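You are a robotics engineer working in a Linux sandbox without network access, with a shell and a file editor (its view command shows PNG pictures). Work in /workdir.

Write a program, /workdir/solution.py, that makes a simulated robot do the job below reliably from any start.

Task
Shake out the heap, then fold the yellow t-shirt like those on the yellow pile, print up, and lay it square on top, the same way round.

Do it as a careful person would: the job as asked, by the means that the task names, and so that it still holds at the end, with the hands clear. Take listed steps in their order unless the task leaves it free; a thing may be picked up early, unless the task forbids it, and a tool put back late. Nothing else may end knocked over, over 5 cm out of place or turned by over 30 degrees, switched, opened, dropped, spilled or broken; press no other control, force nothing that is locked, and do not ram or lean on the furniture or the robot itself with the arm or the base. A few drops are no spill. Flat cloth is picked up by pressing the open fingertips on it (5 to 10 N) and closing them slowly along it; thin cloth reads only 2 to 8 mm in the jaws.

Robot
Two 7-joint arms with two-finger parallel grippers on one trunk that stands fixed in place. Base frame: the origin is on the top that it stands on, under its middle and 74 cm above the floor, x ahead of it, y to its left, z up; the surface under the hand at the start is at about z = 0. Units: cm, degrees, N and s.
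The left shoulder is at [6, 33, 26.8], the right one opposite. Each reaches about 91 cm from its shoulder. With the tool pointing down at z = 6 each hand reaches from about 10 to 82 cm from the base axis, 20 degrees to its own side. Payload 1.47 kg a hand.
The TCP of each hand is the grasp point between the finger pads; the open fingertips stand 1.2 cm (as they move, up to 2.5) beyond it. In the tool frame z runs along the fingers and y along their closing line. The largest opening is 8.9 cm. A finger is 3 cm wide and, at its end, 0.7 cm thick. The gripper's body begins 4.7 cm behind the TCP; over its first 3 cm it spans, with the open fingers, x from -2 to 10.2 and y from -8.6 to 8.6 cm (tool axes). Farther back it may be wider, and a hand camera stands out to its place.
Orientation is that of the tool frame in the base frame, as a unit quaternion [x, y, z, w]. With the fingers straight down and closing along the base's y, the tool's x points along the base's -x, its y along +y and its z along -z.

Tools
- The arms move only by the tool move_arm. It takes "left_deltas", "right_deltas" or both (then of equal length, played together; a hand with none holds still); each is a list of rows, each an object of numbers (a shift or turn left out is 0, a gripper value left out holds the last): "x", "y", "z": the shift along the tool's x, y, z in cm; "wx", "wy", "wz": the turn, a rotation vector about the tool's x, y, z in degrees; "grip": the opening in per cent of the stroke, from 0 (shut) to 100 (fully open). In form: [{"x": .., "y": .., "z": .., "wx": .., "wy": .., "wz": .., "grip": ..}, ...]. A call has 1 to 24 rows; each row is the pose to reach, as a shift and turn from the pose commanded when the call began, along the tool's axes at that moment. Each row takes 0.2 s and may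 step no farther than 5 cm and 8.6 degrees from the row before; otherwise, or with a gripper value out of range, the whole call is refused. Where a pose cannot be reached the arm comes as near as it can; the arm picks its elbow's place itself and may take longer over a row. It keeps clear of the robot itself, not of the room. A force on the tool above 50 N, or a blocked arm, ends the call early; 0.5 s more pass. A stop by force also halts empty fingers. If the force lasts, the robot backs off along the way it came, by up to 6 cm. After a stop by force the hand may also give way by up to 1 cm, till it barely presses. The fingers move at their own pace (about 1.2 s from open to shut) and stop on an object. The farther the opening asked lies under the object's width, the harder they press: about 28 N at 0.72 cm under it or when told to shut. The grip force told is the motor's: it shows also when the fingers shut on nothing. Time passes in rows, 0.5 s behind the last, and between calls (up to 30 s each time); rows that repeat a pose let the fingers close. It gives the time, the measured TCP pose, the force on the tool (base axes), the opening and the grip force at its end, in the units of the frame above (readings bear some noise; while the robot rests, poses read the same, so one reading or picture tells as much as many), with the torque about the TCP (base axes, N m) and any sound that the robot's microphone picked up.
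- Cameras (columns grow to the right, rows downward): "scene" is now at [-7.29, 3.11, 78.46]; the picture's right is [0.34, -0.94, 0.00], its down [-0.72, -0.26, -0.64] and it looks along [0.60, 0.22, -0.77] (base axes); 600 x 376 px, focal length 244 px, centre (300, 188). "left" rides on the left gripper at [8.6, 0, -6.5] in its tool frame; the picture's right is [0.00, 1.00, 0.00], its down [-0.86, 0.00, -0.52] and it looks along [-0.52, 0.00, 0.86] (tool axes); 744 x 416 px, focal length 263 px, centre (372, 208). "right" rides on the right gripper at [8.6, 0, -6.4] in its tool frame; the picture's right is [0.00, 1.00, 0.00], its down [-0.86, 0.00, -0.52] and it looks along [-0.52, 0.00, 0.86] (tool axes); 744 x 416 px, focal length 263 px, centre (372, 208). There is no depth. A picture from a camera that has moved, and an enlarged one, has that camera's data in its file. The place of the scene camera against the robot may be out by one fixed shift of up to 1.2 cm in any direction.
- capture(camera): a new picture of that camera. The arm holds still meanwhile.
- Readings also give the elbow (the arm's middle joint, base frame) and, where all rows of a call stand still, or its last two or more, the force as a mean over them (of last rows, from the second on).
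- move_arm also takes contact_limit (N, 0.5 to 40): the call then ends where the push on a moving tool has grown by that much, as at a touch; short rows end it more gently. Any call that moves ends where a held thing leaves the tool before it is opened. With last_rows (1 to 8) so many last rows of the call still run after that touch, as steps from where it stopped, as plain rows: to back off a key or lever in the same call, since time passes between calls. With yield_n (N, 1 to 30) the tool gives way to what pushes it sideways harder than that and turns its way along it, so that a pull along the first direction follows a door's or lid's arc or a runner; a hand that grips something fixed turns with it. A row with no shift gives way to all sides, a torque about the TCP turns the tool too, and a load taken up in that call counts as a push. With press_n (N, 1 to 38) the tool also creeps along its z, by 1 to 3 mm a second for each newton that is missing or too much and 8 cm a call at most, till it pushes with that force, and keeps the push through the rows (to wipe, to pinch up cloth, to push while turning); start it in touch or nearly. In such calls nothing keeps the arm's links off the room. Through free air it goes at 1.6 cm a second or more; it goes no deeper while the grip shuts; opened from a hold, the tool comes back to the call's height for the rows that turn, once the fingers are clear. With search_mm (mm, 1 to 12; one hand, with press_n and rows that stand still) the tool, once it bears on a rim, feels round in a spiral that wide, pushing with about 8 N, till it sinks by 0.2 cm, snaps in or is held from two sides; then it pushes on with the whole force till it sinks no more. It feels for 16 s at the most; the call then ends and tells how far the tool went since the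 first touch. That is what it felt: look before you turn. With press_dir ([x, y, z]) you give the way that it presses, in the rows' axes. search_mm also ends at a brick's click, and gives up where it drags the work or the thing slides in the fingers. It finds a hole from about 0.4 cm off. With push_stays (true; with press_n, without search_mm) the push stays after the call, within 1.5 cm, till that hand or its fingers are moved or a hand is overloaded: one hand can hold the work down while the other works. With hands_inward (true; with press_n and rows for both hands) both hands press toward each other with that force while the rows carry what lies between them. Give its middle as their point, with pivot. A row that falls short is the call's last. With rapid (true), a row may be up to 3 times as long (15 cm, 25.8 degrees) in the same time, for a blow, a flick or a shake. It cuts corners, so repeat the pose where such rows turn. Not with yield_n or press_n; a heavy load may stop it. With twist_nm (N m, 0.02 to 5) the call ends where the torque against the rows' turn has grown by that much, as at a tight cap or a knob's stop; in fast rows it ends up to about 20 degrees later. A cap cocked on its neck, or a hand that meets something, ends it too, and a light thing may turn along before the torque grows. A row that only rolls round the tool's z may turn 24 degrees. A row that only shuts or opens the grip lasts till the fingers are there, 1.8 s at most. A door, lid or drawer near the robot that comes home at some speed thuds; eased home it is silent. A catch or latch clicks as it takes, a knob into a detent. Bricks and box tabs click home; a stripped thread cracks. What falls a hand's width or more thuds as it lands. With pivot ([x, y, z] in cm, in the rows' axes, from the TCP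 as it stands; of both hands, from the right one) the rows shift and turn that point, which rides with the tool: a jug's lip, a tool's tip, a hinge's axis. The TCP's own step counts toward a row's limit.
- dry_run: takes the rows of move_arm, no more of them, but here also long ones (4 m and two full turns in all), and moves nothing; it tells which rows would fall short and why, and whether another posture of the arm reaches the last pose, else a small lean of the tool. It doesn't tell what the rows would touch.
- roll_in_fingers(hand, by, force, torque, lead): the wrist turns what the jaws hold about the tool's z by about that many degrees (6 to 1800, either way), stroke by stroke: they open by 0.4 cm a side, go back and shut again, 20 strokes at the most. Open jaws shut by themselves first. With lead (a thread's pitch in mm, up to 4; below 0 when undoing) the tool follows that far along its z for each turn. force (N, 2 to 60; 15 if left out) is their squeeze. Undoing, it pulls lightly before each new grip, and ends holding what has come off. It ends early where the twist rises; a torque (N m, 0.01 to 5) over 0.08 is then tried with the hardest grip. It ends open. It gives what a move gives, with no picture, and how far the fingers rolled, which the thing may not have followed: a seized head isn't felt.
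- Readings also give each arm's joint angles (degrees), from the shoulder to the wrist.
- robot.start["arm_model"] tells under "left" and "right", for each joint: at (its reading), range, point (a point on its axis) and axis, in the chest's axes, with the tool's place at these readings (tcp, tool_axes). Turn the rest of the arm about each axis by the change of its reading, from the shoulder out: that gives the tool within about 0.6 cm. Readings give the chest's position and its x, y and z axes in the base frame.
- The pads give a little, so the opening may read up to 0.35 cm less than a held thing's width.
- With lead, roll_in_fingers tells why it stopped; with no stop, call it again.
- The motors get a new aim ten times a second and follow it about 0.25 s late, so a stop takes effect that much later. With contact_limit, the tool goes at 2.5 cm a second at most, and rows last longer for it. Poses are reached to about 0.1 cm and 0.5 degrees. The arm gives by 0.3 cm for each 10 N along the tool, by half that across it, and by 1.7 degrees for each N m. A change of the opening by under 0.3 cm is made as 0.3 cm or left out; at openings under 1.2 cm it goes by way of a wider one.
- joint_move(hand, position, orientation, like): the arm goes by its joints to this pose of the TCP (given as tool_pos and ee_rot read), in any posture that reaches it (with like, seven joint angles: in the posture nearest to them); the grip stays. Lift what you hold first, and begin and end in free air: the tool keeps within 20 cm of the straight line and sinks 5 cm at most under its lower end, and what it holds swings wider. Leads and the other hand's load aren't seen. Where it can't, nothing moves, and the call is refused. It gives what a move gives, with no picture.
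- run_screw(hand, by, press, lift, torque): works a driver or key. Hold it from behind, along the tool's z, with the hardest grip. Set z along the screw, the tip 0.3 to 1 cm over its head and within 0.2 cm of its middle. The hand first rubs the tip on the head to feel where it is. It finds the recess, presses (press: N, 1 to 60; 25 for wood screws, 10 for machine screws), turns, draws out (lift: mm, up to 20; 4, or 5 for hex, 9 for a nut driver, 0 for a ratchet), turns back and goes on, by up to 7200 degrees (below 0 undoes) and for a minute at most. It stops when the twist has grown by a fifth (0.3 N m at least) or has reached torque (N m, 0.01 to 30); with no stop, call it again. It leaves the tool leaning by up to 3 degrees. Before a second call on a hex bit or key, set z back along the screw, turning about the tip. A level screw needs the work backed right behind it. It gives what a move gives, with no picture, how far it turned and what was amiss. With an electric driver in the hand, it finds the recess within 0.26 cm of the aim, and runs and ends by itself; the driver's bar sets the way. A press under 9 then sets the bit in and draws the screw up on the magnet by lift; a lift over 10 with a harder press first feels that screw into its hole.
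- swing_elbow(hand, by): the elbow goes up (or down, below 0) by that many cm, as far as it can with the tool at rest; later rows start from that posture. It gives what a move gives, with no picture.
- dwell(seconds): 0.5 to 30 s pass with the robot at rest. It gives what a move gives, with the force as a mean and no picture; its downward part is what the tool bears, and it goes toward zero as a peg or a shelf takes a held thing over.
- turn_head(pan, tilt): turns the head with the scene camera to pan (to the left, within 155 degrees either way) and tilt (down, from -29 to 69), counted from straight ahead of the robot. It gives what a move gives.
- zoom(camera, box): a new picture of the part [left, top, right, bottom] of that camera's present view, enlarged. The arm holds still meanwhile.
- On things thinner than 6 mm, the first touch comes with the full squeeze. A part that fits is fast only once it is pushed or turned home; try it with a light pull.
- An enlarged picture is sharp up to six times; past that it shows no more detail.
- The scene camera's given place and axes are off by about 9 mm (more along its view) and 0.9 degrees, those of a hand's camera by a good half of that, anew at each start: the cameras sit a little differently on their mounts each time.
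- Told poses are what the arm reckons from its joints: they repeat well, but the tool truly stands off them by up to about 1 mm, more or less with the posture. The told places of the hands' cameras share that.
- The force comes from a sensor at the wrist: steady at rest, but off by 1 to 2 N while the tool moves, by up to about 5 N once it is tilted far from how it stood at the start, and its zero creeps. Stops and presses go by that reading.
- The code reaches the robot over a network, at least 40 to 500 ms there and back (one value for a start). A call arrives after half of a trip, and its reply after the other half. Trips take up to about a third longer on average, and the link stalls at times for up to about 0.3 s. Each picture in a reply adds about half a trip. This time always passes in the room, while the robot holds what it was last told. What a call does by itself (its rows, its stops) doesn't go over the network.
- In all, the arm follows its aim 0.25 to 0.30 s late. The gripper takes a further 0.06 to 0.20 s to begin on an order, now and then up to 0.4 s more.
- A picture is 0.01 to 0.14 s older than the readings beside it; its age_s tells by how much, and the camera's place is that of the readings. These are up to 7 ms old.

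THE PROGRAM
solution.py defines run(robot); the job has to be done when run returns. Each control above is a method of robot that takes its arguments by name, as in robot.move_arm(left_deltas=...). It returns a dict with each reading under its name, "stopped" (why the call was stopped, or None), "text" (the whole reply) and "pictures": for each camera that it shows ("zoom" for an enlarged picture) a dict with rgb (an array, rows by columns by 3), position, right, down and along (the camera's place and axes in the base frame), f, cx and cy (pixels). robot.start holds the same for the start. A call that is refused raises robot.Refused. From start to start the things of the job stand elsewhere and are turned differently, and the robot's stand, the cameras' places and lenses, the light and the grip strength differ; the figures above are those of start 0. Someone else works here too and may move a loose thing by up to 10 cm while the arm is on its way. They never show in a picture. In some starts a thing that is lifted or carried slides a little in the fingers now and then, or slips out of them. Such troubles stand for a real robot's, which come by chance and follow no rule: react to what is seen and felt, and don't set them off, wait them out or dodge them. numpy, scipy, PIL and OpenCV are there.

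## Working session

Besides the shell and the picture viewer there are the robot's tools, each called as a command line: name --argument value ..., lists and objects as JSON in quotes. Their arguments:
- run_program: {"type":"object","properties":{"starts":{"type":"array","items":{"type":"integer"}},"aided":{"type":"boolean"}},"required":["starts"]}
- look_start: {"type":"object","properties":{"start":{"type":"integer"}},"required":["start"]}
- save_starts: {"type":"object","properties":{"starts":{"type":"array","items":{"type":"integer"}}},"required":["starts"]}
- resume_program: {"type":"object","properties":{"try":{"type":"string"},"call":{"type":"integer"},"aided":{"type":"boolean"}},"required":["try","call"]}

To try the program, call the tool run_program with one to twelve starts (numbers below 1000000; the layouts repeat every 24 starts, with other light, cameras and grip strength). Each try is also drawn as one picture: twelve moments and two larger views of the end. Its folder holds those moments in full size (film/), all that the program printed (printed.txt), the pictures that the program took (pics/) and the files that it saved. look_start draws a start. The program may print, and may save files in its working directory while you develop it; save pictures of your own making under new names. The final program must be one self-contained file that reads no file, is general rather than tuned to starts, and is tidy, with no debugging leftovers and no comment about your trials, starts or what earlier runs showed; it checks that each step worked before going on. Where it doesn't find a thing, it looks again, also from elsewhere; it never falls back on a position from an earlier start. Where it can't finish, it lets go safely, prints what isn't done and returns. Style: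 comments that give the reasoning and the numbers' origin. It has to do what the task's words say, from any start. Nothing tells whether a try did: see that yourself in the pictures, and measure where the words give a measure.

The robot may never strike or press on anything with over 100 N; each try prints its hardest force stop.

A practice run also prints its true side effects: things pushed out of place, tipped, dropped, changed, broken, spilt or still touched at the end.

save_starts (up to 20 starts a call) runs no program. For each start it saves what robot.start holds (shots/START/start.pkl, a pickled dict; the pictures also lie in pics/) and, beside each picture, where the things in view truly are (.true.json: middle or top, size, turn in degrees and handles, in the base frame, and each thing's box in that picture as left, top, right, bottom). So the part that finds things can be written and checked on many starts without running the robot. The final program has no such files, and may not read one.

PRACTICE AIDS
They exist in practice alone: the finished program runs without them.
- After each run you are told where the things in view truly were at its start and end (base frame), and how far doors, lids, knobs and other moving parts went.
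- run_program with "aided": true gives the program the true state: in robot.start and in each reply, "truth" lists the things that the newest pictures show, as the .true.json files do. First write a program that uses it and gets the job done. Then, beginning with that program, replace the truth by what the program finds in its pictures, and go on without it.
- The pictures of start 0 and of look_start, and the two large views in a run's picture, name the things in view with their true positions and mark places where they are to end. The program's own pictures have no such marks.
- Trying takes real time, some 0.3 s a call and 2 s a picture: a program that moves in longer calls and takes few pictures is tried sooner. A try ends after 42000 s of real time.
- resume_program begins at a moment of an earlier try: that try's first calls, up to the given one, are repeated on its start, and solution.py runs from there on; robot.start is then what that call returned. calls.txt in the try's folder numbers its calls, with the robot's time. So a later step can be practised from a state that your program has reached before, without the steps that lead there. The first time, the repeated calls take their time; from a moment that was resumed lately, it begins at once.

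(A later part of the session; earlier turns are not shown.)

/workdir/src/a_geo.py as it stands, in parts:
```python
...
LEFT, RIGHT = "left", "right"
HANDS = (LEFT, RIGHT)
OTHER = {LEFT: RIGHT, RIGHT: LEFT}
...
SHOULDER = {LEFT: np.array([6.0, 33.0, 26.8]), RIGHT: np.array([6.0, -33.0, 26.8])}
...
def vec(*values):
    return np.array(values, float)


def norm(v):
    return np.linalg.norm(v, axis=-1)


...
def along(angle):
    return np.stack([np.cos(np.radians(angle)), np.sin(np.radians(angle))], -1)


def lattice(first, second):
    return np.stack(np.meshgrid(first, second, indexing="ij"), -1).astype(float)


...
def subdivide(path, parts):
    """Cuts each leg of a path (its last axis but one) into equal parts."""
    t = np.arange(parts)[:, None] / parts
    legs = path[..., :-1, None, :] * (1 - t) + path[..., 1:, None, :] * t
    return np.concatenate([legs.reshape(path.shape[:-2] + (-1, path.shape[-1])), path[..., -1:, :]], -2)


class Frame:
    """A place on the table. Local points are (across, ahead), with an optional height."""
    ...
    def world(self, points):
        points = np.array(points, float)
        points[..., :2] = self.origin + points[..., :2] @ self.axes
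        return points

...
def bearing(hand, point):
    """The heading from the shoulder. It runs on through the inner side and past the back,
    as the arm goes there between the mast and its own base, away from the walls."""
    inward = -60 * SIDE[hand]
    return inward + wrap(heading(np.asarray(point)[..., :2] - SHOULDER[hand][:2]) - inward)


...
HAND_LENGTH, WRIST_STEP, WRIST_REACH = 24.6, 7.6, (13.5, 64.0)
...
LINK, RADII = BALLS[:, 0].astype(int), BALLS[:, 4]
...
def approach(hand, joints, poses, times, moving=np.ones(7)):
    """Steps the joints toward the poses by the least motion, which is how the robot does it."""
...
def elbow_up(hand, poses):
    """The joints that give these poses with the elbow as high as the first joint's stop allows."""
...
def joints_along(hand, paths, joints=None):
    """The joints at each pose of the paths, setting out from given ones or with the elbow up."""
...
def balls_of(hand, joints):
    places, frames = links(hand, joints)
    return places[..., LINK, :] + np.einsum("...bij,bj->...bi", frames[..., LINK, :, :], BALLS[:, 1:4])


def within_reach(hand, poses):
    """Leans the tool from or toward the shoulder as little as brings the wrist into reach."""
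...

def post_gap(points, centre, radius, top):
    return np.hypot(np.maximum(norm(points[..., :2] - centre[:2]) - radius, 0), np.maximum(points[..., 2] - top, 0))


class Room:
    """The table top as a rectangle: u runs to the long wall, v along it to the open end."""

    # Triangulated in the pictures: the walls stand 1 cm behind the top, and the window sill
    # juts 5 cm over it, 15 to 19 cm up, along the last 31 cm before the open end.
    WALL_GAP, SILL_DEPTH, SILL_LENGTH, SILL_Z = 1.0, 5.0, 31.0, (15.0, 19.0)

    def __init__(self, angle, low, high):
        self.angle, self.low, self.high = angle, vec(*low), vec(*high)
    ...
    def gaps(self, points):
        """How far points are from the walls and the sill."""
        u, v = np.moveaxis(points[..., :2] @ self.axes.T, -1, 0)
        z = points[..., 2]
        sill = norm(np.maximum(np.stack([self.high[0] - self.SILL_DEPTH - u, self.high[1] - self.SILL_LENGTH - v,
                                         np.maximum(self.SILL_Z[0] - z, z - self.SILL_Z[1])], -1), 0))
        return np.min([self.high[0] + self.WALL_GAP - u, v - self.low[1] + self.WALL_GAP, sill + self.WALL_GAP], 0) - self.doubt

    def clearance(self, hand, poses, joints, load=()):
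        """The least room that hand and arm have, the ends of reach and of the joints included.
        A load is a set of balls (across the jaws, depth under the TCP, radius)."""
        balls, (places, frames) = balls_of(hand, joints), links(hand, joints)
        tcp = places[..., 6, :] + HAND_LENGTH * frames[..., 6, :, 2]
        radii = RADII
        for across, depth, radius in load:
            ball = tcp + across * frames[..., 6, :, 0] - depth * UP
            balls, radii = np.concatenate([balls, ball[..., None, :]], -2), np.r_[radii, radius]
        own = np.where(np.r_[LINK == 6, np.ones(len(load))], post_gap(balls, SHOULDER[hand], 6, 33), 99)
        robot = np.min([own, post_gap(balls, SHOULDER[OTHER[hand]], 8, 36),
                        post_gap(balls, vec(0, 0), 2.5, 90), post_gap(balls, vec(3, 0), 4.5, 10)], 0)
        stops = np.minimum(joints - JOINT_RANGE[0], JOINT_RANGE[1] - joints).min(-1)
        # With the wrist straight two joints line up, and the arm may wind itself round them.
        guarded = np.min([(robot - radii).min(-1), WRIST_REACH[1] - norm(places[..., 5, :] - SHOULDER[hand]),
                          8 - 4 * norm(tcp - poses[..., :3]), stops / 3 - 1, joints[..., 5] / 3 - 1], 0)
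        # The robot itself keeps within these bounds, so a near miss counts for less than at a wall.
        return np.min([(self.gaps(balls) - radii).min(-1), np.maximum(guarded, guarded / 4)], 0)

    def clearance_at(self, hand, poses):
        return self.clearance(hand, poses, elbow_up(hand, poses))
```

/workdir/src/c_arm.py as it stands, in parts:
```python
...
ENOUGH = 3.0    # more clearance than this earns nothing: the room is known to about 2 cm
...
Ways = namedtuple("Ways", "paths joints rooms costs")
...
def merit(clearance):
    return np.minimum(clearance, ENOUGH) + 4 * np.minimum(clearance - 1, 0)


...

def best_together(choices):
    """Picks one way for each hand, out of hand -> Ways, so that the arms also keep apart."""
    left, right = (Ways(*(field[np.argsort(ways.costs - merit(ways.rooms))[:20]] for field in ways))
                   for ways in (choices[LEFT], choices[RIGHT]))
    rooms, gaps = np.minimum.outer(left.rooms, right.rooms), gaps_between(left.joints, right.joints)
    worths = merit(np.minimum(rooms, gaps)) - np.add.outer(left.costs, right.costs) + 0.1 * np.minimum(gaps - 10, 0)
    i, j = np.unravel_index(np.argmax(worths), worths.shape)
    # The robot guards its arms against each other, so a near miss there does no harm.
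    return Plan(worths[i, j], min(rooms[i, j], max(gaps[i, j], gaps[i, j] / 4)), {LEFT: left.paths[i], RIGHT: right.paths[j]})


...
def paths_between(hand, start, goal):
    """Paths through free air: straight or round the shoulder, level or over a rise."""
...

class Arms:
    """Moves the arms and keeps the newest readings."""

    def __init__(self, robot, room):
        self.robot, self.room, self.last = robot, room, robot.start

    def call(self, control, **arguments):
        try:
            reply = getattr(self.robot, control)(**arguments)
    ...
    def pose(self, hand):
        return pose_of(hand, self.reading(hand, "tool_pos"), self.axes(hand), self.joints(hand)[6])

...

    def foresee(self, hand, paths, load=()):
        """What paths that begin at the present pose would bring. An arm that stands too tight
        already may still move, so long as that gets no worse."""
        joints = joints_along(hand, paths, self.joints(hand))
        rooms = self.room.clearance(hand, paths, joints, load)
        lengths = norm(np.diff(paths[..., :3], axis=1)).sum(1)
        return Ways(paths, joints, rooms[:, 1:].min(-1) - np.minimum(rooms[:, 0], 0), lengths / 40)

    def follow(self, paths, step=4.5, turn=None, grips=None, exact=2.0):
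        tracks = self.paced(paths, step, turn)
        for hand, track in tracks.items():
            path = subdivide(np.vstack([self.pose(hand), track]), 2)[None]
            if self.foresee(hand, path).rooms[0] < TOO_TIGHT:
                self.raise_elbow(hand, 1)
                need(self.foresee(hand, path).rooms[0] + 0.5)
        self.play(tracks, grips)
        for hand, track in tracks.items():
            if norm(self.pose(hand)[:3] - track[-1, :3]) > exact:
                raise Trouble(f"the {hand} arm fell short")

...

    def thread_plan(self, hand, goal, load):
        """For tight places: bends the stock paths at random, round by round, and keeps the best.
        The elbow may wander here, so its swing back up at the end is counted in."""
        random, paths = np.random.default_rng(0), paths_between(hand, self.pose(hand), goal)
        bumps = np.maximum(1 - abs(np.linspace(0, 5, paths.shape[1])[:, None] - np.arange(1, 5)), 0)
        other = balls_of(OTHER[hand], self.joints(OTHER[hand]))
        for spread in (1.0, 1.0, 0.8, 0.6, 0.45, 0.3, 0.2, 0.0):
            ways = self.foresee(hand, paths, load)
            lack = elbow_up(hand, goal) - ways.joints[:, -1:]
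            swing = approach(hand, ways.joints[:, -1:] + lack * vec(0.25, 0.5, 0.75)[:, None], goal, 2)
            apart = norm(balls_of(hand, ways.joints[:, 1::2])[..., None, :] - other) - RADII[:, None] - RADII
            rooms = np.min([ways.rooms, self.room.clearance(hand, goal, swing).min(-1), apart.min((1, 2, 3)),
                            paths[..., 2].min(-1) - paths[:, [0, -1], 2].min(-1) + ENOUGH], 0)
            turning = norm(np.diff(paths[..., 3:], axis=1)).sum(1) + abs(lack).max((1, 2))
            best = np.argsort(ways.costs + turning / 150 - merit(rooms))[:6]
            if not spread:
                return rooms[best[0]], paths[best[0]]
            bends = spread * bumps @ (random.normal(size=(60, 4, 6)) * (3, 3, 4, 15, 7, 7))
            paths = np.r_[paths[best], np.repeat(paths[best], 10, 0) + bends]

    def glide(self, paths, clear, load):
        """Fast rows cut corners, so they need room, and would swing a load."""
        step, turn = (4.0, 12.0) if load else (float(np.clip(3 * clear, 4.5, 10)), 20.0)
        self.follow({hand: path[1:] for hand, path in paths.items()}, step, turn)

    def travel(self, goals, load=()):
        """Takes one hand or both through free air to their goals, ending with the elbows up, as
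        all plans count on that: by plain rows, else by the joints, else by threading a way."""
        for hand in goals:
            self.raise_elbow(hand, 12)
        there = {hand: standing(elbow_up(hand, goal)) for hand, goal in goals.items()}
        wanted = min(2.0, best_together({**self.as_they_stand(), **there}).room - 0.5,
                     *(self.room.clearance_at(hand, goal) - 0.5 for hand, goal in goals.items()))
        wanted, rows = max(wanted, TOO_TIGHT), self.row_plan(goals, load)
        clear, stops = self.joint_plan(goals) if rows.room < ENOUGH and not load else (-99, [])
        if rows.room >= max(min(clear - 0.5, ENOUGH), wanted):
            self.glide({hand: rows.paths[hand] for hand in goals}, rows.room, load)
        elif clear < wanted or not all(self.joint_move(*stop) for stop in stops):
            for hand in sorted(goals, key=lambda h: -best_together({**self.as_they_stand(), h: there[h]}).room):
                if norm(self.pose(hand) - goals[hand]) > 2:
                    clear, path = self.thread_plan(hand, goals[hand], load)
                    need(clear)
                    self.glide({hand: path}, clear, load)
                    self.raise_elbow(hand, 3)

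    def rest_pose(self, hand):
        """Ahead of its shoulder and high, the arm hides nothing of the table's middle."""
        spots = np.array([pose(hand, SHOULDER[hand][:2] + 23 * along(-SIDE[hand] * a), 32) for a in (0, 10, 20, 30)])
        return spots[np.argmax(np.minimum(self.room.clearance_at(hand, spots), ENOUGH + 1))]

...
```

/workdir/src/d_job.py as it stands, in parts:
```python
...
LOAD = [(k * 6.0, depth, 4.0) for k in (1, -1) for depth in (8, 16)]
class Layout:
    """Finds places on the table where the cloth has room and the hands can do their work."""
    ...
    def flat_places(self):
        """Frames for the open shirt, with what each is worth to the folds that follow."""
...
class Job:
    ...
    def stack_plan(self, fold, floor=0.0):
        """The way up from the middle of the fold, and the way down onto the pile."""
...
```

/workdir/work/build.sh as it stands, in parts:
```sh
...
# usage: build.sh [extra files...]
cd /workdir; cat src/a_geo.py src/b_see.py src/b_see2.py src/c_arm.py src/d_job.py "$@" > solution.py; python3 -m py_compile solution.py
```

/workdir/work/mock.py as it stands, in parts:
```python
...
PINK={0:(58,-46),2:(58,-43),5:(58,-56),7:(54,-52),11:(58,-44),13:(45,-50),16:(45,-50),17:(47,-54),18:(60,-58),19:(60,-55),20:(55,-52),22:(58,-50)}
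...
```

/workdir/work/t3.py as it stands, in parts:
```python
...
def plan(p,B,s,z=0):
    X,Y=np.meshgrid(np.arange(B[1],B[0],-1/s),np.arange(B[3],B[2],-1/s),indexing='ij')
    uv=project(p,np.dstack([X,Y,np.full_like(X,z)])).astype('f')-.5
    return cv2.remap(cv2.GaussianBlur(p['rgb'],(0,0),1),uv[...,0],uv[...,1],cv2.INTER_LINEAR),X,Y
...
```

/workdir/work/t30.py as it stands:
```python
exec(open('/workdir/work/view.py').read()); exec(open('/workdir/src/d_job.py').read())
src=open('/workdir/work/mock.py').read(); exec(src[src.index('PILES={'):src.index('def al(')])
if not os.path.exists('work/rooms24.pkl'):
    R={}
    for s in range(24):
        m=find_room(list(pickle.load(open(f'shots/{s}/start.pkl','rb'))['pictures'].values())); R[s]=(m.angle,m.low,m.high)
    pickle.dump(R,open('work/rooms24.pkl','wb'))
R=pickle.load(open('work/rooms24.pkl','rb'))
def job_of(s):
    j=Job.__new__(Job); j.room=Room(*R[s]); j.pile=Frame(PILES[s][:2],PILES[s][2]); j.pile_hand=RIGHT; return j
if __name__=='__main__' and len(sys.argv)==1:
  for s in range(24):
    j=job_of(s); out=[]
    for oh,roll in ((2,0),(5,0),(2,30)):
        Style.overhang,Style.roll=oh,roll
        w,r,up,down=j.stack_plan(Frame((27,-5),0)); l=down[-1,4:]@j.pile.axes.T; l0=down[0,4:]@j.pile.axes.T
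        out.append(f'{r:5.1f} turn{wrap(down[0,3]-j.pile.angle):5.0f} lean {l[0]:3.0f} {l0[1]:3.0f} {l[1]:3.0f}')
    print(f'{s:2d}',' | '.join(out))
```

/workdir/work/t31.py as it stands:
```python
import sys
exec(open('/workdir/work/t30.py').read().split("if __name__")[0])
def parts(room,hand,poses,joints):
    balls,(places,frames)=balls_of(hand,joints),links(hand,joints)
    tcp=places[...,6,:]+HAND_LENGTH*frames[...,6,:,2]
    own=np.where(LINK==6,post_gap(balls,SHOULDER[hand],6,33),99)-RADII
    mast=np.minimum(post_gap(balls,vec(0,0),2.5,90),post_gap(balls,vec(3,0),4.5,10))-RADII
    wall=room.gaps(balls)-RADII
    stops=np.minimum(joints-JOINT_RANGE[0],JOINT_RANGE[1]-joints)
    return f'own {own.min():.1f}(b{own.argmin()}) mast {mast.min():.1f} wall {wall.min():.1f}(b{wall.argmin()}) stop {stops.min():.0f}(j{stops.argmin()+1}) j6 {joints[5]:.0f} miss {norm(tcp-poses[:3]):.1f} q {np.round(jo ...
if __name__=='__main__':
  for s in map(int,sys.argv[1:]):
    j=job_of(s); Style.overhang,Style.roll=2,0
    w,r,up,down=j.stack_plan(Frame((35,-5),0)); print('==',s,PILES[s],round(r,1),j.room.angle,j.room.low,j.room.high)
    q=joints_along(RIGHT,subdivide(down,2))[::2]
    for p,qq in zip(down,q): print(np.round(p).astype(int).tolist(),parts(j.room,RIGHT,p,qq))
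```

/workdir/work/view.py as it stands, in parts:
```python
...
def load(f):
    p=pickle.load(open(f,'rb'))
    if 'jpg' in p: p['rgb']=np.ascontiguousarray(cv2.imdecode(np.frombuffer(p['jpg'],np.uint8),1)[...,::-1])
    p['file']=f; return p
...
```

```bash
cd /workdir && grep -v "pic\|realign" /tmp/mock/13/log.txt | sed 's/F \[[^]]*\]//g' | grep -B16 -m1 "TROUBLE spread" | cut -c1-250 | head -70;  grep -v "pic\|realign" /tmp/mock/21/log.txt | sed 's/F \[[^]]*\]//g' | grep -B12 -A22 -m1 "TROUBLE stack" | cut -c1-250 | head -70
```

```text
[44 t=57.0 r=18] move {'press_n': 7} L 3 [37.2, 14.4, 2.7, 19.6, 0.0, -0.0] w 4.0  el 2 c 5.7 j [-23, 6, 52, 151, -12, 26, 59] 
[45 t=60.0 r=18] move {'press_n': 7} L 6 [37.2, 14.4, 2.6, 19.6, 0.0, -0.0] w 0.4  el 3 c 7.0 j [-22, 8, 51, 151, -15, 25, 61] 
>> spread
[46 t=62.2 r=18] move {'rapid': True} L 8 [23.0, 23.8, 48.6, 28.8, 0.0, -0.0] w 0.4  el 13 c 7.9 j [-14, -47, 16, 108, 13, 118, 32] R 8 [34.2, -18.3, 48.6, 62.7, 4.7, 8.9] w 0.4  el 17 c 7.9 j [-91, 42, 148, 102, -22, 103, -8] 
[47 t=63.0 r=18] move  L 1 [22.6, 25.0, 48.6, 28.8, 0.0, -0.0] w 0.4  el 13 c 7.8 j [-14, -48, 14, 108, 12, 118, 30] R 1 [34.5, -19.5, 48.6, 62.8, 4.5, 8.9] w 0.4  el 18 c 7.7 j [-92, 44, 147, 102, -22, 104, -9] 
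[48 t=63.8 r=18] move  L 1 [22.3, 26.2, 48.6, 28.8, 0.0, -0.0] w 0.4  el 12 c 7.9 j [-14, -48, 12, 109, 11, 119, 29] R 1 [34.8, -20.7, 48.6, 62.7, 4.7, 8.9] w 0.4  el 19 c 7.9 j [-92, 44, 147, 102, -23, 105, -10] 
[49 t=66.0 r=18] move {'rapid': True} L 8 [22.4, 25.7, 48.6, 28.8, 0.0, -0.0] w 0.4  el 12 c 7.9 j [-14, -48, 13, 108, 11, 119, 29] R 8 [34.7, -20.2, 48.6, 62.7, 4.6, 8.8] w 0.4  el 18 c 7.9 j [-92, 44, 147, 102, -23, 105, -10] 
[50 t=67.4 r=19] move {'rapid': True} L 4 [3.6, 20.6, 38.6, 28.7, 1.0, 4.9] w 0.4  el 44 c 5.6 j [-7, -86, 18, 127, 20, 135, 37] R 4 [15.9, -25.3, 38.6, 62.7, -7.7, 0.3] w 0.4  el 21 c 2.7 j [-102, 66, 164, 132, -8, 116, 5] 
[51 t=70.4 r=19] move  L 12 [38.4, 30.0, 3.4, 28.9, 0.0, 0.0] w 0.4  el 2 c 6.0 j [-57, -5, 65, 158, 12, 24, 26] R 12 [50.7, -16.0, 3.4, 62.7, 4.7, 8.9] w 0.4  el 23 c 1.6 j [-52, 51, 71, 128, -65, 44, -2] 
[52 t=72.4 r=19] move  L 7 [38.4, 30.0, 12.4, 28.9, 0.0, 0.0] w 4.0  el 10 c 4.7 j [-43, -28, 49, 154, 28, 49, 12] R 7 [50.7, -16.0, 12.4, 62.7, 4.7, 8.9] w 4.0  el 22 c 1.6 j [-62, 47, 87, 127, -53, 53, -8] 
>> thread_plan
<< thread_plan 3.0 [[38.4, 30.0, 12.4, 28.9, 0.0, 0.0], [36.0, 30.7, 17.3, 21.6, 0.0, 0.0], [33.7, 31.5, 22.2, 14.4, 0.0, 0.0], [31.3, 32.2, 27.1, 7.2, 0.0, 0.0], [29.0, 33.0, 32.0, 0.0, 0.0, 0.0]] cpu 0.3
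[53 t=73.6 r=19] move {'rapid': True} L 3 [29.0, 33.0, 32.0, -0.0, 0.0, 0.0] w 4.0  el 12 c 6.3 j [-30, -54, 18, 141, 14, 92, -19] 
>> thread_plan
<< thread_plan -13.0 [[50.7, -16.0, 12.4, 62.7, 4.7, 8.9], [24.8, -31.4, 29.0, 54.2, 12.3, 11.0], [24.5, -30.8, 31.5, 25.4, 4.5, 6.5], [24.0, -32.0, 31.5, 13.8, 10.4, 3.2], [29.0, -33.0, 32.0, 0.0, 0.0, 0.0]] cpu 0.3
   need -13.0
<< TROUBLE spread there is no room for the arms there
[133 t=196.2 r=29] move {'rapid': True} R 3 [38.7, -2.9, 32.2, 40.0, 0.0, 0.0] w 2.7  el 1 c 7.7 j [22, -7, 20, 109, 2, 78, 0] 
<< measure_packet [34.5, -6.5] -101.6 18.8 22.2 1.0 print [-0.0, -3.5] cpu 0.1
>> stack
>> take
[135 t=197.6 r=29] move {'rapid': True} R 3 [36.5, 3.4, 12.0, -11.6, 0.0, -0.0] w 2.7  el 2 c 7.9 j [26, 10, 25, 125, -6, 46, 66] 
[137 t=199.1 r=29] move  R 4 [36.3, 3.4, 3.7, -11.6, 0.0, -0.0] w 3.1  el 3 c 7.8 j [28, 20, 22, 128, -13, 34, 71] 
[138 t=201.5 r=29] move {'press_n': 7} R 3 [36.3, 3.4, 2.7, -11.6, 0.0, -0.0] w 3.1  el 3 c 3.9 j [28, 20, 22, 128, -13, 34, 71] 
[139 t=204.5 r=29] move {'press_n': 7} R 6 [36.0, 1.9, 2.6, -11.6, 0.0, -0.0] w 0.4  el 3 c 7.6 j [28, 20, 21, 131, -14, 31, 71] 
[140 t=207.1 r=29] move  R 10 [32.7, -13.9, 30.9, -11.5, 0.0, -0.0] w 0.4  el 4 c 7.8 j [19, -30, 13, 131, 6, 79, 40] 
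>> thread_plan
<< thread_plan -2.9 [[32.7, -13.9, 30.9, -11.5, 0.0, 0.0], [18.5, -23.4, 28.1, -6.5, -3.7, -8.3], [3.2, -31.7, 31.3, 9.9, 32.6, -26.0], [-9.5, -40.2, 31.7, 33.0, 17.1, -9.8], [-16.4, -54.8, 30.9, 44.2, 13.9, -14.3]] cpu 0.3
   need -2.9
<< TROUBLE stack there is no room for the arms there
>> recover
>> set_down
[144 t=209.0 r=30] move {'rapid': True} R 5 [34.0, -6.0, 36.0, 43.9, 0.0, 0.0] w 0.4  el 1 c 7.9 j [31, -18, 11, 113, 3, 84, -3] 
[145 t=210.4 r=30] move {'rapid': True} R 4 [34.0, -6.0, 9.0, 43.9, 0.0, 0.0] w 0.4  el 0 c 7.9 j [31, -2, 13, 144, 1, 37, 0] 
[146 t=212.4 r=30] move  R 7 [34.0, -6.0, 18.0, 43.9, 0.0, 0.0] w 4.0  el 1 c 7.7 j [31, -12, 13, 138, 3, 54, -3] 
[147 t=213.6 r=30] move {'rapid': True} R 3 [28.6, -29.0, 32.0, 10.0, 0.0, 0.0] w 4.0  el 1 c 4.8 j [15, -50, -3, 141, -2, 89, 3] 
>> look
>> shake_out
>> look_down
[150 t=215.0 r=30] move {'rapid': True} R 3 [37.4, -3.0, 27.8, 40.0, 0.0, 0.0] w 4.0  el 1 c 7.9 j [29, -9, 14, 118, 2, 71, 2] 
>> trail
>> take
[152 t=217.3 r=31] move {'rapid': True} R 8 [43.4, -9.0, 12.0, -114.6, 0.0, 0.0] w 4.0  el 0 c 4.2 j [19, 4, 14, 132, -1, 44, 148] 
[154 t=218.9 r=31] move  R 4 [43.1, -9.2, 3.3, -114.7, 0.0, 0.0] w 4.0  el 1 c 4.9 j [20, 15, 12, 135, -6, 30, 152] 
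[155 t=221.3 r=31] move {'press_n': 7} R 3 [43.1, -9.2, 2.7, -114.7, 0.0, 0.0] w 4.0  el 1 c 4.9 j [20, 15, 12, 135, -6, 30, 152] 
[156 t=224.3 r=31] move {'press_n': 7} R 6 [43.1, -9.2, 2.6, -114.7, 0.0, 0.0] w 0.4  el 1 c 5.0 j [20, 16, 12, 135, -7, 29, 152] 
[157 t=226.3 r=31] move {'rapid': True} R 7 [37.2, 6.4, 66.0, -95.7, 24.7, 31.4] w 0.4  el 0 c 3.6 j [26, -6, 22, 66, 4, 79, 145] 
[158 t=228.5 r=31] move {'rapid': True} R 8 [37.2, 6.4, 66.0, -95.8, 24.9, 31.4] w 0.4  el 1 c 3.6 j [24, -6, 24, 66, 4, 79, 145] 
[159 t=229.7 r=31] move {'rapid': True} R 3 [40.0, 22.2, 57.0, -88.9, 23.6, 38.3] w 0.4  el 1 c 4.4 j [32, 10, 31, 70, -9, 56, 152] 
[160 t=233.5 r=31] move  R 16 [31.0, -29.0, 12.0, -138.3, 0.0, -0.0] w 0.4  el 1 c 3.4 j [3, -36, 6, 168, 5, 49, 144] 
>> look
[163 t=235.6 r=31] move  R 7 [31.0, -29.0, 21.0, -138.3, 0.0, -0.0] w 4.0  el 2 c 4.0 j [3, -45, 5, 157, 4, 68, 144] 
```

```bash
cd /workdir && grep -h "STOPPED\|REFUSED" runs/01[0-4]*/log.txt | sed 's/F \[[^]]*\]//g' | cut -c1-330 | grep -v "left the tool" | head -30; cat work/view.py | head -30
```

```text
[82 t=135.4 r=3063] move  L 13 [17.8, -9.1, 5.4, 34.0, 0.5, 0.2] w 0.2  el [-16.7, -4.2, -5.9] j [-33, -39, 106, 132, 52, 49, 72] R 13 [31.4, -56.4, 6.9, 64.5, 2.2, -0.2] w 0.3  el [-1.0, -1.0, -0.0] j [-22, -7, -22, 156, -3, 30, -106] STOPPED stopped in row 13 (right hand): the force on the tool passed its limit at 59 N (the re
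[28 t=42.0 r=665] move {'rapid': True} R 9 [35.7, -16.2, 20.6, 111.1, 5.1, 0.3] w 4.0  el [10.2, -12.7, -4.3] j [86, -42, -48, 146, -37, 66, -50] STOPPED stopped in row 7 (right hand): the arm was blocked; the commanded pose is now the measured one
REFUSED joint_move Trouble('joint_move was refused: it found no way there; nothing moved')
REFUSED joint_move Trouble('joint_move was refused: it found no way there; nothing moved')
[192 t=302.6 r=6996] join {'like': [147, -50, 0, 151, -5, 99, 69]} R 0 [3.2, -18.3, 25.2, 95.2, 6.4, -11.6] w 0.5  el 1 c 1.1 j [102, -58, 2, 154, -2, 96, 8] STOPPED stopped (right hand): the arm was blocked; the commanded pose is now the measured one
import glob,pickle,re,sys,os
import numpy as np, cv2
sys.path.insert(0,'/workdir/work'); from sheet import *
exec(''.join(open('/workdir/src/'+f).read() for f in ('a_geo.py','b_see.py','b_see2.py','c_arm.py')))
def load(f):
    p=pickle.load(open(f,'rb'))
    if 'jpg' in p: p['rgb']=np.ascontiguousarray(cv2.imdecode(np.frombuffer(p['jpg'],np.uint8),1)[...,::-1])
    p['file']=f; return p
def bgr(p,gain=None):
    im=np.ascontiguousarray(p['rgb'][...,::-1]); g=gain or min(2.0,135/np.median(im)); return cv2.convertScaleAbs(im,alpha=g)
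def start_of(d): return int(re.search(r'start(\d+)',d).group(1))
def runs(r): return sorted(glob.glob(f'/workdir/runs/{r:03d}_*'),key=start_of)
def room_of(d):
    m=re.search(r'room (\S+) (\[.*?\]) (\[.*?\])',open(d+'/log.txt').read()); return Room(float(m.group(1)),eval(m.group(2)),eval(m.group(3)))
def dot(im,p,P,col=(0,0,255),r=3,z=0.3):
    P=np.array(P,float); P=P if len(P)==3 else np.r_[P,z]
    cv2.circle(im,tuple(project(p,P).astype(int)),r,col,-1)
def truth_dots(im,p):
    t=p['truth'].get('yellow t-shirt')
    if t:
        for i,c in enumerate(t[0]['own_corners']): dot(im,p,c,(0,0,255) if i<2 else (255,0,0))
        dot(im,p,t[0]['neck'],(0,255,0))
def presses(d):
    """(call, hand, pose, width, force, pose before, force before)"""
    L=[l for l in open(d+'/log.txt') if re.match(r'\[\d+ t=',l)]; out=[]
    pat=r'([LR]) \d+ (\[[^\]]*\]) w (\S+) F (\[[^\]]*\])'
    for a,b in zip(L,L[1:]):
        if 'press_n' in b:
            pre={m[0]:m for m in re.findall(pat,a)}; dt=float(re.search(r't=(\S+)',b).group(1))-float(re.search(r't=(\S+)',a).group(1))
            for m in re.findall(pat,b):
```

```bash
cd /workdir && python3 - <<'EOF'
s=open('src/a_geo.py').read()
old=s[s.index("def post_gap("):s.index("class Room:")]
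new='''def post_gap(points, centre, radius, top):
    aside, above = norm(points[..., :2] - centre[:2]) - radius, points[..., 2] - top
    return np.hypot(np.maximum(aside, 0), np.maximum(above, 0)) + np.minimum(np.maximum(aside, above), 0)


'''
s=s.replace(old,new)
old=s[s.index("        guarded = np.min([(robot - radii)"):s.index("    def clearance_at")]
new='''        guarded = np.min([robot[..., :len(RADII)].min(-1), WRIST_REACH[1] - norm(places[..., 5, :] - SHOULDER[hand]),
                          8 - 4 * norm(tcp - poses[..., :3]), stops / 3 - 1, joints[..., 5] / 3 - 1], 0)
        # The robot itself keeps within these bounds, so a near miss counts for less than at a wall.
        return np.min([(self.gaps(balls) - radii).min(-1), robot[..., len(RADII):].min(-1, initial=99),
                       np.maximum(guarded, guarded / 4)], 0)

'''
s=s.replace(old,new).replace("post_gap(balls, vec(0, 0), 2.5, 90), post_gap(balls, vec(3, 0), 4.5, 10)], 0)\n","post_gap(balls, vec(0, 0), 2.5, 90), post_gap(balls, vec(3, 0), 4.5, 10)], 0) - radii\n")
open('src/a_geo.py','w').write(s)
s=open('src/c_arm.py').read()
new='''def paths_round(hand, start, goal):
    """Paths that draw in, swing round the shoulder with the hand flat to it, and go out again.
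    So hand and load fit between the arm's own base and the mast, which are 25 cm apart."""
    ends, centre = np.array([start, goal]), SHOULDER[hand][:2]
    angles = bearing(hand, ends)
    polar = np.c_[angles, norm(ends[:, :2] - centre), ends[:, 2], ends[:, 3] - angles, ends[:, 4:]]
    stops = []
    for radius, level, side, early in product((16.5, 19, 22), (0, 32, 44), (90, -90), (0.05, 0.3)):
        swing = polar + np.outer((early, -early), polar[1] - polar[0])
        swing[:, 1:4] = radius, max(level, ends[:, 2].min()), side
        stops.append([polar[0], swing[0], swing.mean(0), swing[1], polar[1]])
    angle, radius, z, yaw, *lean = np.moveaxis(subdivide(np.array(stops), 4), -1, 0)
    paths = np.dstack([centre + along(angle) * radius[..., None], z, angle + yaw, *lean])
    paths[:, 1:-1] = within_reach(hand, paths[:, 1:-1])
    return paths


class Arms:'''
s=s.replace("class Arms:",new,1)
old=s[s.index("    def thread_plan("):s.index("    def glide(")]
new='''    def thread_plan(self, hand, start, joints, goal, load):
        """For tight places: bends the stock paths at random, round by round, and keeps the best.
        The elbow may wander here, so its swing back up at the end is counted in."""
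        random, paths = np.random.default_rng(0), np.r_[paths_between(hand, start, goal), paths_round(hand, start, goal)]
        bumps = np.maximum(1 - abs(np.linspace(0, 5, paths.shape[1])[:, None] - np.arange(1, 5)), 0)
        other, posture = balls_of(OTHER[hand], self.joints(OTHER[hand])), elbow_up(hand, goal)
        for spread in (1.0, 1.0, 0.8, 0.6, 0.45, 0.3, 0.2, 0.0):
            ways = foreseen(self.room, hand, paths, joints, load)
            lack = posture - ways.joints[:, -1:]
            swing = approach(hand, ways.joints[:, -1:] + lack * vec(0.25, 0.5, 0.75)[:, None], goal, 2)
            apart = norm(balls_of(hand, ways.joints[:, 1::2])[..., None, :] - other) - RADII[:, None] - RADII
            rooms = np.min([ways.rooms, self.room.clearance(hand, goal, swing).min(-1), apart.min((1, 2, 3)),
                            paths[..., 2].min(-1) - paths[:, [0, -1], 2].min(-1) + ENOUGH], 0)
            turning = norm(np.diff(paths[..., 3:], axis=1)).sum(1) + abs(lack).max((1, 2))
            best = np.argsort(ways.costs + turning / 150 - merit(rooms))[:6]
            if not spread:
                return rooms[best[0]], paths[best[0]]
            bends = spread * bumps @ (random.normal(size=(60, 4, 6)) * (3, 3, 4, 15, 7, 7))
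            paths = np.r_[paths[best], np.repeat(paths[best], 10, 0) + bends]

'''
s=s.replace(old,new)
old=s[s.index("    def foresee("):s.index("    def follow(")]
new='''    def foresee(self, hand, paths, load=()):
        return foreseen(self.room, hand, paths, self.joints(hand), load)

'''
s=s.replace(old,new)
s=s.replace("def best_together(choices):",'''def foreseen(room, hand, paths, joints, load=()):
    """What paths would bring that set out from these joints. An arm that stands too tight
    already may still move, so long as that gets no worse."""
    joints = joints_along(hand, paths, joints)
    rooms = room.clearance(hand, paths, joints, load)
    lengths = norm(np.diff(paths[..., :3], axis=1)).sum(1)
    return Ways(paths, joints, rooms[:, 1:].min(-1) - np.minimum(rooms[:, 0], 0), lengths / 40)


def best_together(choices):''')
s=s.replace("self.thread_plan(hand, goals[hand], load)","self.thread_plan(hand, self.pose(hand), self.joints(hand), goals[hand], load)")
open('src/c_arm.py','w').write(s)
EOF
cat > work/t32.py <<'EOF'
# carry feasibility for the turned layouts over all flat places
import sys,time
exec(open('/workdir/work/t30.py').read().split("if __name__")[0])
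class FakeArms(Arms):
    def __init__(s,room): s.room=room; s.q={h:elbow_up(h,s.rest_pose(h)) for h in HANDS}
    def joints(s,h): return s.q[h]
def places(s,j):
    f=f'/tmp/places{s}.pkl'
    if not os.path.exists(f):
        P=j.pile.world(lattice(np.arange(-9,10,3),np.arange(-11,12,3)).reshape(-1,2))
        pickle.dump([(w,fr.origin,fr.angle) for w,fr in Layout(j.room,np.r_[P,[PINK.get(s,(-2,-62))]]).flat_places()],open(f,'wb'))
    return [(w,Frame(o,a)) for w,o,a in pickle.load(open(f,'rb'))]
if __name__=='__main__':
  for s in map(int,sys.argv[1:]):
    j=job_of(s); j.arms=A=FakeArms(j.room); out=[]
    for w,fr in sorted(places(s,j),key=lambda p:-p[0])[:8]:
        fold=Frame(fr.world((0,21)),fr.angle); ww,r,up,down=j.stack_plan(fold); q=joints_along(RIGHT,subdivide(up,2))[-1]
        c,path=A.thread_plan(RIGHT,up[-1],q,down[0],LOAD)
        out.append(f'{fr.angle}:{w:.1f}/{r:.1f}/{c:.1f}({up[-1,3]-bearing(RIGHT,up[-1]):.0f}>{down[0,3]-bearing(RIGHT,down[0]):.0f})')
    print(s,*out)
EOF
time python3 work/t32.py 1 3 4 8 21 23 0 16
```

```text
1 45:0.2/3.2/-0.2(89>-181) 60:-0.3/3.2/-4.6(96>-181) -75:-0.3/3.2/-0.3(-16>-181) 30:-0.4/3.0/-0.4(78>-181) -90:-0.8/3.2/-1.0(-34>-181) 15:-2.8/3.2/-0.7(61>-181) -105:-2.9/3.2/-0.6(-48>-181) 75:-3.1/3.2/-4.6(101>-181)
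3 30:0.2/4.0/-1.1(78>-158) 45:0.2/3.8/-0.7(89>-158) -75:-0.1/3.7/-0.8(-13>-158) 60:-0.3/4.0/-0.4(96>-158) -90:-2.3/4.0/-1.0(-31>-158) -105:-2.8/4.0/-0.6(-48>-158) -60:-2.8/4.0/-4.5(-4>-158) -45:-3.0/3.2/-0.7(12>-158)
4 45:0.2/3.0/-1.9(89>-184) 30:0.1/3.0/-2.3(79>-184) -75:-0.0/3.0/-2.3(-13>-184) 60:-0.3/3.0/-0.9(96>-184) 75:-0.7/3.0/-1.8(102>-184) -90:-1.6/3.0/-0.7(-28>-184) -60:-2.5/3.0/-2.3(-4>-184) -105:-2.9/3.0/-1.1(-43>-184)
8 15:0.4/4.2/-0.4(61>-166) -165:0.3/5.1/1.6(-144>-166) 75:0.3/3.6/-0.4(107>-166) -105:0.3/5.1/0.8(-50>-166) 0:0.2/4.5/-0.4(50>-166) 45:0.2/3.8/-0.4(89>-166) 30:0.1/5.1/-0.4(79>-166) 90:0.1/4.5/1.0(118>-166)
21 45:0.2/3.8/-1.0(89>-180) 30:-0.1/3.0/-0.6(78>-180) 60:-0.3/3.3/-1.1(96>-180) -75:-0.6/3.8/-3.9(-13>-180) -90:-1.9/3.8/-0.4(-34>-180) -105:-2.8/3.8/0.2(-48>-180) 75:-3.1/3.8/-1.1(101>-180) 15:-3.5/3.6/-1.0(65>-180)
23 30:0.3/3.6/-3.5(78>-150) 45:0.2/3.6/-3.5(89>-150) -75:-0.1/3.6/-0.4(-14>-150) 60:-0.3/3.6/-3.5(96>-150) -105:-2.2/3.6/-0.4(-44>-150) -90:-2.3/3.6/-0.5(-31>-150) -60:-2.5/3.6/-4.2(-4>-150) 15:-2.9/3.3/0.4(65>-150)
0 -120:0.4/4.8/3.0(-65>98) 15:0.4/4.2/3.0(61>98) 30:0.4/4.4/3.0(77>98) -105:0.4/4.8/3.0(-43>98) -180:0.3/4.8/3.0(-154>98) 120:0.3/4.0/3.0(146>98) -165:0.3/4.8/3.0(-141>98) 0:0.3/3.6/3.0(53>98)
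16 -90:0.2/4.0/3.0(149>-44) -75:0.1/2.9/3.0(-4>136) 105:-0.2/4.0/3.0(-52>-44) -60:-0.7/2.4/3.0(7>136) 60:-1.7/3.1/3.0(-88>-44) 90:-2.0/4.0/3.0(-66>-44) 75:-3.1/3.0/3.0(-79>-44) 120:-3.7/4.0/3.0(-39>-44)
real	1m47.411s
user	2m35.248s
sys	0m4.276s
```

```bash
cd /workdir && cat > work/t33.py <<'EOF'
import sys
exec(open('/workdir/work/t32.py').read().split("if __name__")[0])
exec(open('/workdir/work/t31.py').read().split("if __name__")[0].split("\n",2)[2])
s,ang=int(sys.argv[1]),int(sys.argv[2])
j=job_of(s); j.arms=A=FakeArms(j.room)
fr=[f for w,f in places(s,j) if f.angle==ang][0]
fold=Frame(fr.world((0,21)),fr.angle); ww,r,up,down=j.stack_plan(fold); q=joints_along(RIGHT,subdivide(up,2))[-1]
c,path=A.thread_plan(RIGHT,up[-1],q,down[0],LOAD); print(c)
def show(path):
  Q=joints_along(RIGHT,path,q); C=j.room.clearance(RIGHT,path,Q,LOAD)
  for p,qq,c in zip(path,Q,C): print(f'{c:5.1f} b{bearing(RIGHT,p):4.0f} r{norm(p[:2]-SHOULDER[RIGHT][:2]):3.0f}',np.round(p).astype(int).tolist(),parts(j.room,RIGHT,p,qq))
show(path); print(elbow_up(RIGHT,down[0]).round())
P=paths_round(RIGHT,up[-1],down[0]); W=foreseen(j.room,RIGHT,P,q,LOAD); print(W.rooms.round(1)); show(P[W.rooms.argmax()])
EOF
python3 work/t33.py 1 -75
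```

```text
Traceback (most recent call last):
  File "/workdir/work/t33.py", line 2, in <module>
    exec(open('/workdir/work/t32.py').read().split("if __name__")[0])
    ~~~~^^^^^^^^^^^^^^^^^^^^^^^^^^^^^^^^^^^^^^^^^^^^^^^^^^^^^^^^^^^^^
  File "<string>", line 3
    exec(open('/workdir/work/t30.py').read().split("
                                                   ^
SyntaxError: unterminated string literal (detected at line 3)
```

```bash
cd /workdir && python3 - <<'EOF'
a=open('work/t30.py').read().split("if __name__")[0]
b=open('work/t31.py').read(); b=b[b.index("def parts"):b.rindex("if __name__")]
c=open('work/t32.py').read(); main=c[c.rindex("if __name__"):]; c=c[c.index("class FakeArms"):c.rindex("if __name__")]
open('work/plan.py','w').write("import sys,time\n"+a+b+c)
open('work/t32.py','w').write("exec(open('/workdir/work/plan.py').read())\n"+main)
d=open('work/t33.py').read(); open('work/t33.py','w').write("exec(open('/workdir/work/plan.py').read())\n"+d[d.index("s,ang="):])
EOF
python3 work/t33.py 1 -75
```

```text
-0.34860903813616395
  5.2 b  31 r 32 [34, -16, 30, 15, 0, 0] own 20.7(b21) mast 19.4 wall 6.6(b9) stop 48(j4) j6 77 miss 0.0 q [43, -31, -10, 133, -5, 77, 21]
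  8.0 b  41 r 36 [33, -9, 32, 27, -2, 1] own 24.7(b21) mast 20.0 wall 8.8(b5) stop 56(j4) j6 79 miss 0.0 q [50, -23, -8, 125, -1, 79, 15]
  8.0 b  51 r 39 [30, -3, 33, 39, -5, 2] own 28.3(b21) mast 19.9 wall 10.2(b5) stop 65(j4) j6 82 miss 0.0 q [55, -16, -6, 116, 3, 82, 9]
  8.0 b  60 r 41 [27, 3, 35, 52, -7, 3] own 31.2(b21) mast 16.9 wall 11.9(b4) stop 72(j4) j6 84 miss 0.0 q [59, -11, -3, 109, 7, 84, 3]
  7.7 b  72 r 42 [19, 7, 34, 53, -6, -3] own 32.4(b21) mast 11.2 wall 13.7(b4) stop 75(j4) j6 87 miss 0.0 q [64, -8, 5, 106, 5, 87, 16]
  0.5 b  86 r 42 [9, 9, 32, 51, -3, -11] own 33.0(b16) mast 4.3 wall 16.7(b4) stop 79(j4) j6 91 miss 0.0 q [70, -2, 14, 102, 2, 91, 33]
 -0.3 b  99 r 43 [-1, 10, 31, 49, 0, -19] own 33.8(b16) mast -1.4 wall 21.2(b4) stop 80(j6) j6 98 miss 0.0 q [77, 7, 21, 94, 1, 98, 50]
 -0.3 b 110 r 42 [-8, 6, 30, 37, 6, -19] own 31.8(b16) mast -1.4 wall 23.0(b4) stop 81(j6) j6 97 miss 0.0 q [85, 6, 26, 97, -1, 97, 74]
  0.0 b 122 r 39 [-14, 0, 29, 19, 14, -15] own 28.5(b16) mast 0.0 wall 22.6(b4) stop 70(j7) j6 95 miss 0.1 q [92, 0, 32, 106, -3, 95, 105]
  7.7 b 136 r 36 [-20, -8, 28, 2, 23, -11] own 26.0(b19) mast 9.1 wall 21.1(b2) stop 37(j7) j6 97 miss 0.1 q [99, -2, 40, 109, -5, 97, 138]
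  4.9 b 149 r 36 [-25, -15, 27, -4, 26, -7] own 24.3(b19) mast 12.1 wall 19.9(b2) stop 18(j7) j6 98 miss 0.0 q [105, -1, 47, 109, -5, 98, 157]
  6.3 b 159 r 38 [-30, -19, 27, 8, 20, -1] own 25.8(b19) mast 14.6 wall 18.4(b2) stop 22(j7) j6 92 miss 0.0 q [109, -2, 52, 110, -3, 92, 153]
  7.7 b 168 r 40 [-34, -24, 27, 20, 15, 4] own 27.1(b19) mast 17.7 wall 15.9(b11) stop 26(j7) j6 85 miss 0.0 q [114, -5, 56, 111, -2, 85, 149]
  8.0 b 176 r 41 [-35, -30, 27, 30, 9, 7] own 27.0(b19) mast 22.4 wall 11.3(b21) stop 31(j7) j6 80 miss 0.0 q [118, -11, 58, 115, 1, 80, 144]
  7.9 b 187 r 39 [-32, -38, 28, 31, 6, 5] own 23.7(b19) mast 28.4 wall 8.6(b2) stop 32(j7) j6 81 miss 0.0 q [124, -24, 56, 119, 15, 81, 143]
  4.3 b 199 r 37 [-29, -45, 29, 31, 3, 2] own 20.7(b19) mast 29.3 wall 4.3(b2) stop 31(j7) j6 84 miss 0.0 q [133, -35, 53, 123, 25, 84, 144]
 -0.3 b 212 r 35 [-24, -52, 30, 31, 0, 0] own 18.6(b19) mast 30.1 wall -0.3(b3) stop 26(j7) j6 88 miss 0.0 q [142, -46, 50, 127, 33, 88, 149]
[156. -37.  43. 128.  24.  82. 158.]
[ -8.9  -6.4 -10.2  -3.8  -8.6  -5.9  -9.6  -3.   -6.4  -2.4  -5.4   0.1
  -8.2  -4.7  -9.9  -4.7  -8.   -4.3  -9.4  -4.2  -5.6  -1.5  -5.1  -1.4
  -7.5  -5.2  -9.1  -5.7  -7.4  -4.8  -8.6  -5.4  -5.4  -1.9  -4.4  -3. ]
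  5.2 b  31 r 32 [34, -16, 30, 15, 0, 0] own 20.7(b21) mast 19.4 wall 6.6(b9) stop 48(j4) j6 77 miss 0.0 q [43, -31, -10, 133, -5, 77, 21]
  8.0 b  44 r 28 [26, -13, 33, 10, 0, 0] own 18.7(b16) mast 19.6 wall 10.5(b5) stop 48(j4) j6 85 miss 0.0 q [45, -38, -1, 133, 0, 85, 35]
  8.0 b  58 r 24 [19, -12, 37, 5, 0, 0] own 15.5(b16) mast 13.5 wall 12.2(b5) stop 51(j4) j6 94 miss 0.0 q [47, -45, 7, 130, 5, 94, 46]
  8.0 b  72 r 20 [12, -14, 40, 0, 0, 0] own 12.7(b18) mast 10.2 wall 12.7(b4) stop 55(j4) j6 104 miss 0.0 q [47, -51, 11, 126, 9, 104, 56]
  7.6 b  85 r 16 [7, -17, 44, -5, 0, 0] own 11.8(b18) mast 9.7 wall 13.1(b4) stop 60(j2) j6 115 miss 0.0 q [46, -56, 13, 120, 12, 115, 63]
  7.6 b  94 r 16 [5, -17, 44, 4, 0, 0] own 11.8(b18) mast 8.2 wall 11.8(b4) stop 59(j2) j6 116 miss 0.0 q [50, -57, 14, 120, 14, 116, 60]
  7.6 b 103 r 16 [2, -17, 44, 13, 0, 0] own 11.8(b18) mast 8.0 wall 10.5(b4) stop 58(j2) j6 117 miss 0.0 q [54, -58, 16, 120, 15, 117, 56]
  7.6 b 112 r 16 [0, -18, 44, 22, 0, 0] own 11.8(b18) mast 9.1 wall 9.2(b4) stop 56(j2) j6 118 miss 0.0 q [58, -60, 17, 120, 16, 118, 52]
  7.6 b 122 r 16 [-3, -19, 44, 32, 0, 0] own 11.8(b18) mast 10.3 wall 7.7(b4) stop 55(j2) j6 119 miss 0.0 q [62, -61, 18, 119, 18, 119, 48]
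  6.3 b 131 r 16 [-5, -20, 44, 41, 0, 0] own 11.8(b18) mast 10.1 wall 6.3(b4) stop 54(j2) j6 121 miss 0.0 q [66, -62, 19, 119, 19, 121, 44]
  4.7 b 140 r 16 [-7, -22, 44, 50, 0, 0] own 11.8(b18) mast 10.9 wall 4.7(b4) stop 52(j2) j6 122 miss 0.0 q [70, -64, 19, 119, 20, 122, 41]
  3.2 b 149 r 16 [-8, -24, 44, 59, 0, 0] own 11.8(b18) mast 12.6 wall 3.2(b4) stop 51(j2) j6 124 miss 0.0 q [75, -65, 20, 118, 22, 124, 37]
  1.6 b 158 r 16 [-9, -27, 44, 68, 0, 0] own 11.8(b18) mast 14.9 wall 1.6(b4) stop 49(j2) j6 125 miss 0.0 q [79, -67, 20, 118, 23, 125, 33]
  2.5 b 171 r 21 [-15, -30, 40, 59, 0, 0] own 13.4(b18) mast 19.9 wall 2.5(b4) stop 41(j2) j6 128 miss 0.0 q [75, -75, 27, 120, 33, 128, 45]
  2.6 b 185 r 26 [-20, -35, 37, 49, 0, 0] own 15.9(b19) mast 22.4 wall 2.6(b4) stop 30(j2) j6 135 miss 0.0 q [73, -86, 30, 121, 45, 135, 60]
  1.9 b 199 r 31 [-23, -43, 33, 40, 0, 0] own 15.9(b19) mast 22.4 wall 1.9(b4) stop 19(j2) j6 144 miss 0.0 q [73, -97, 29, 120, 57, 144, 80]
  0.1 b 212 r 35 [-24, -52, 30, 31, 0, 0] own 18.6(b19) mast 22.6 wall 0.1(b5) stop 9(j2) j6 154 miss 0.0 q [74, -107, 25, 118, 71, 154, 105]
```

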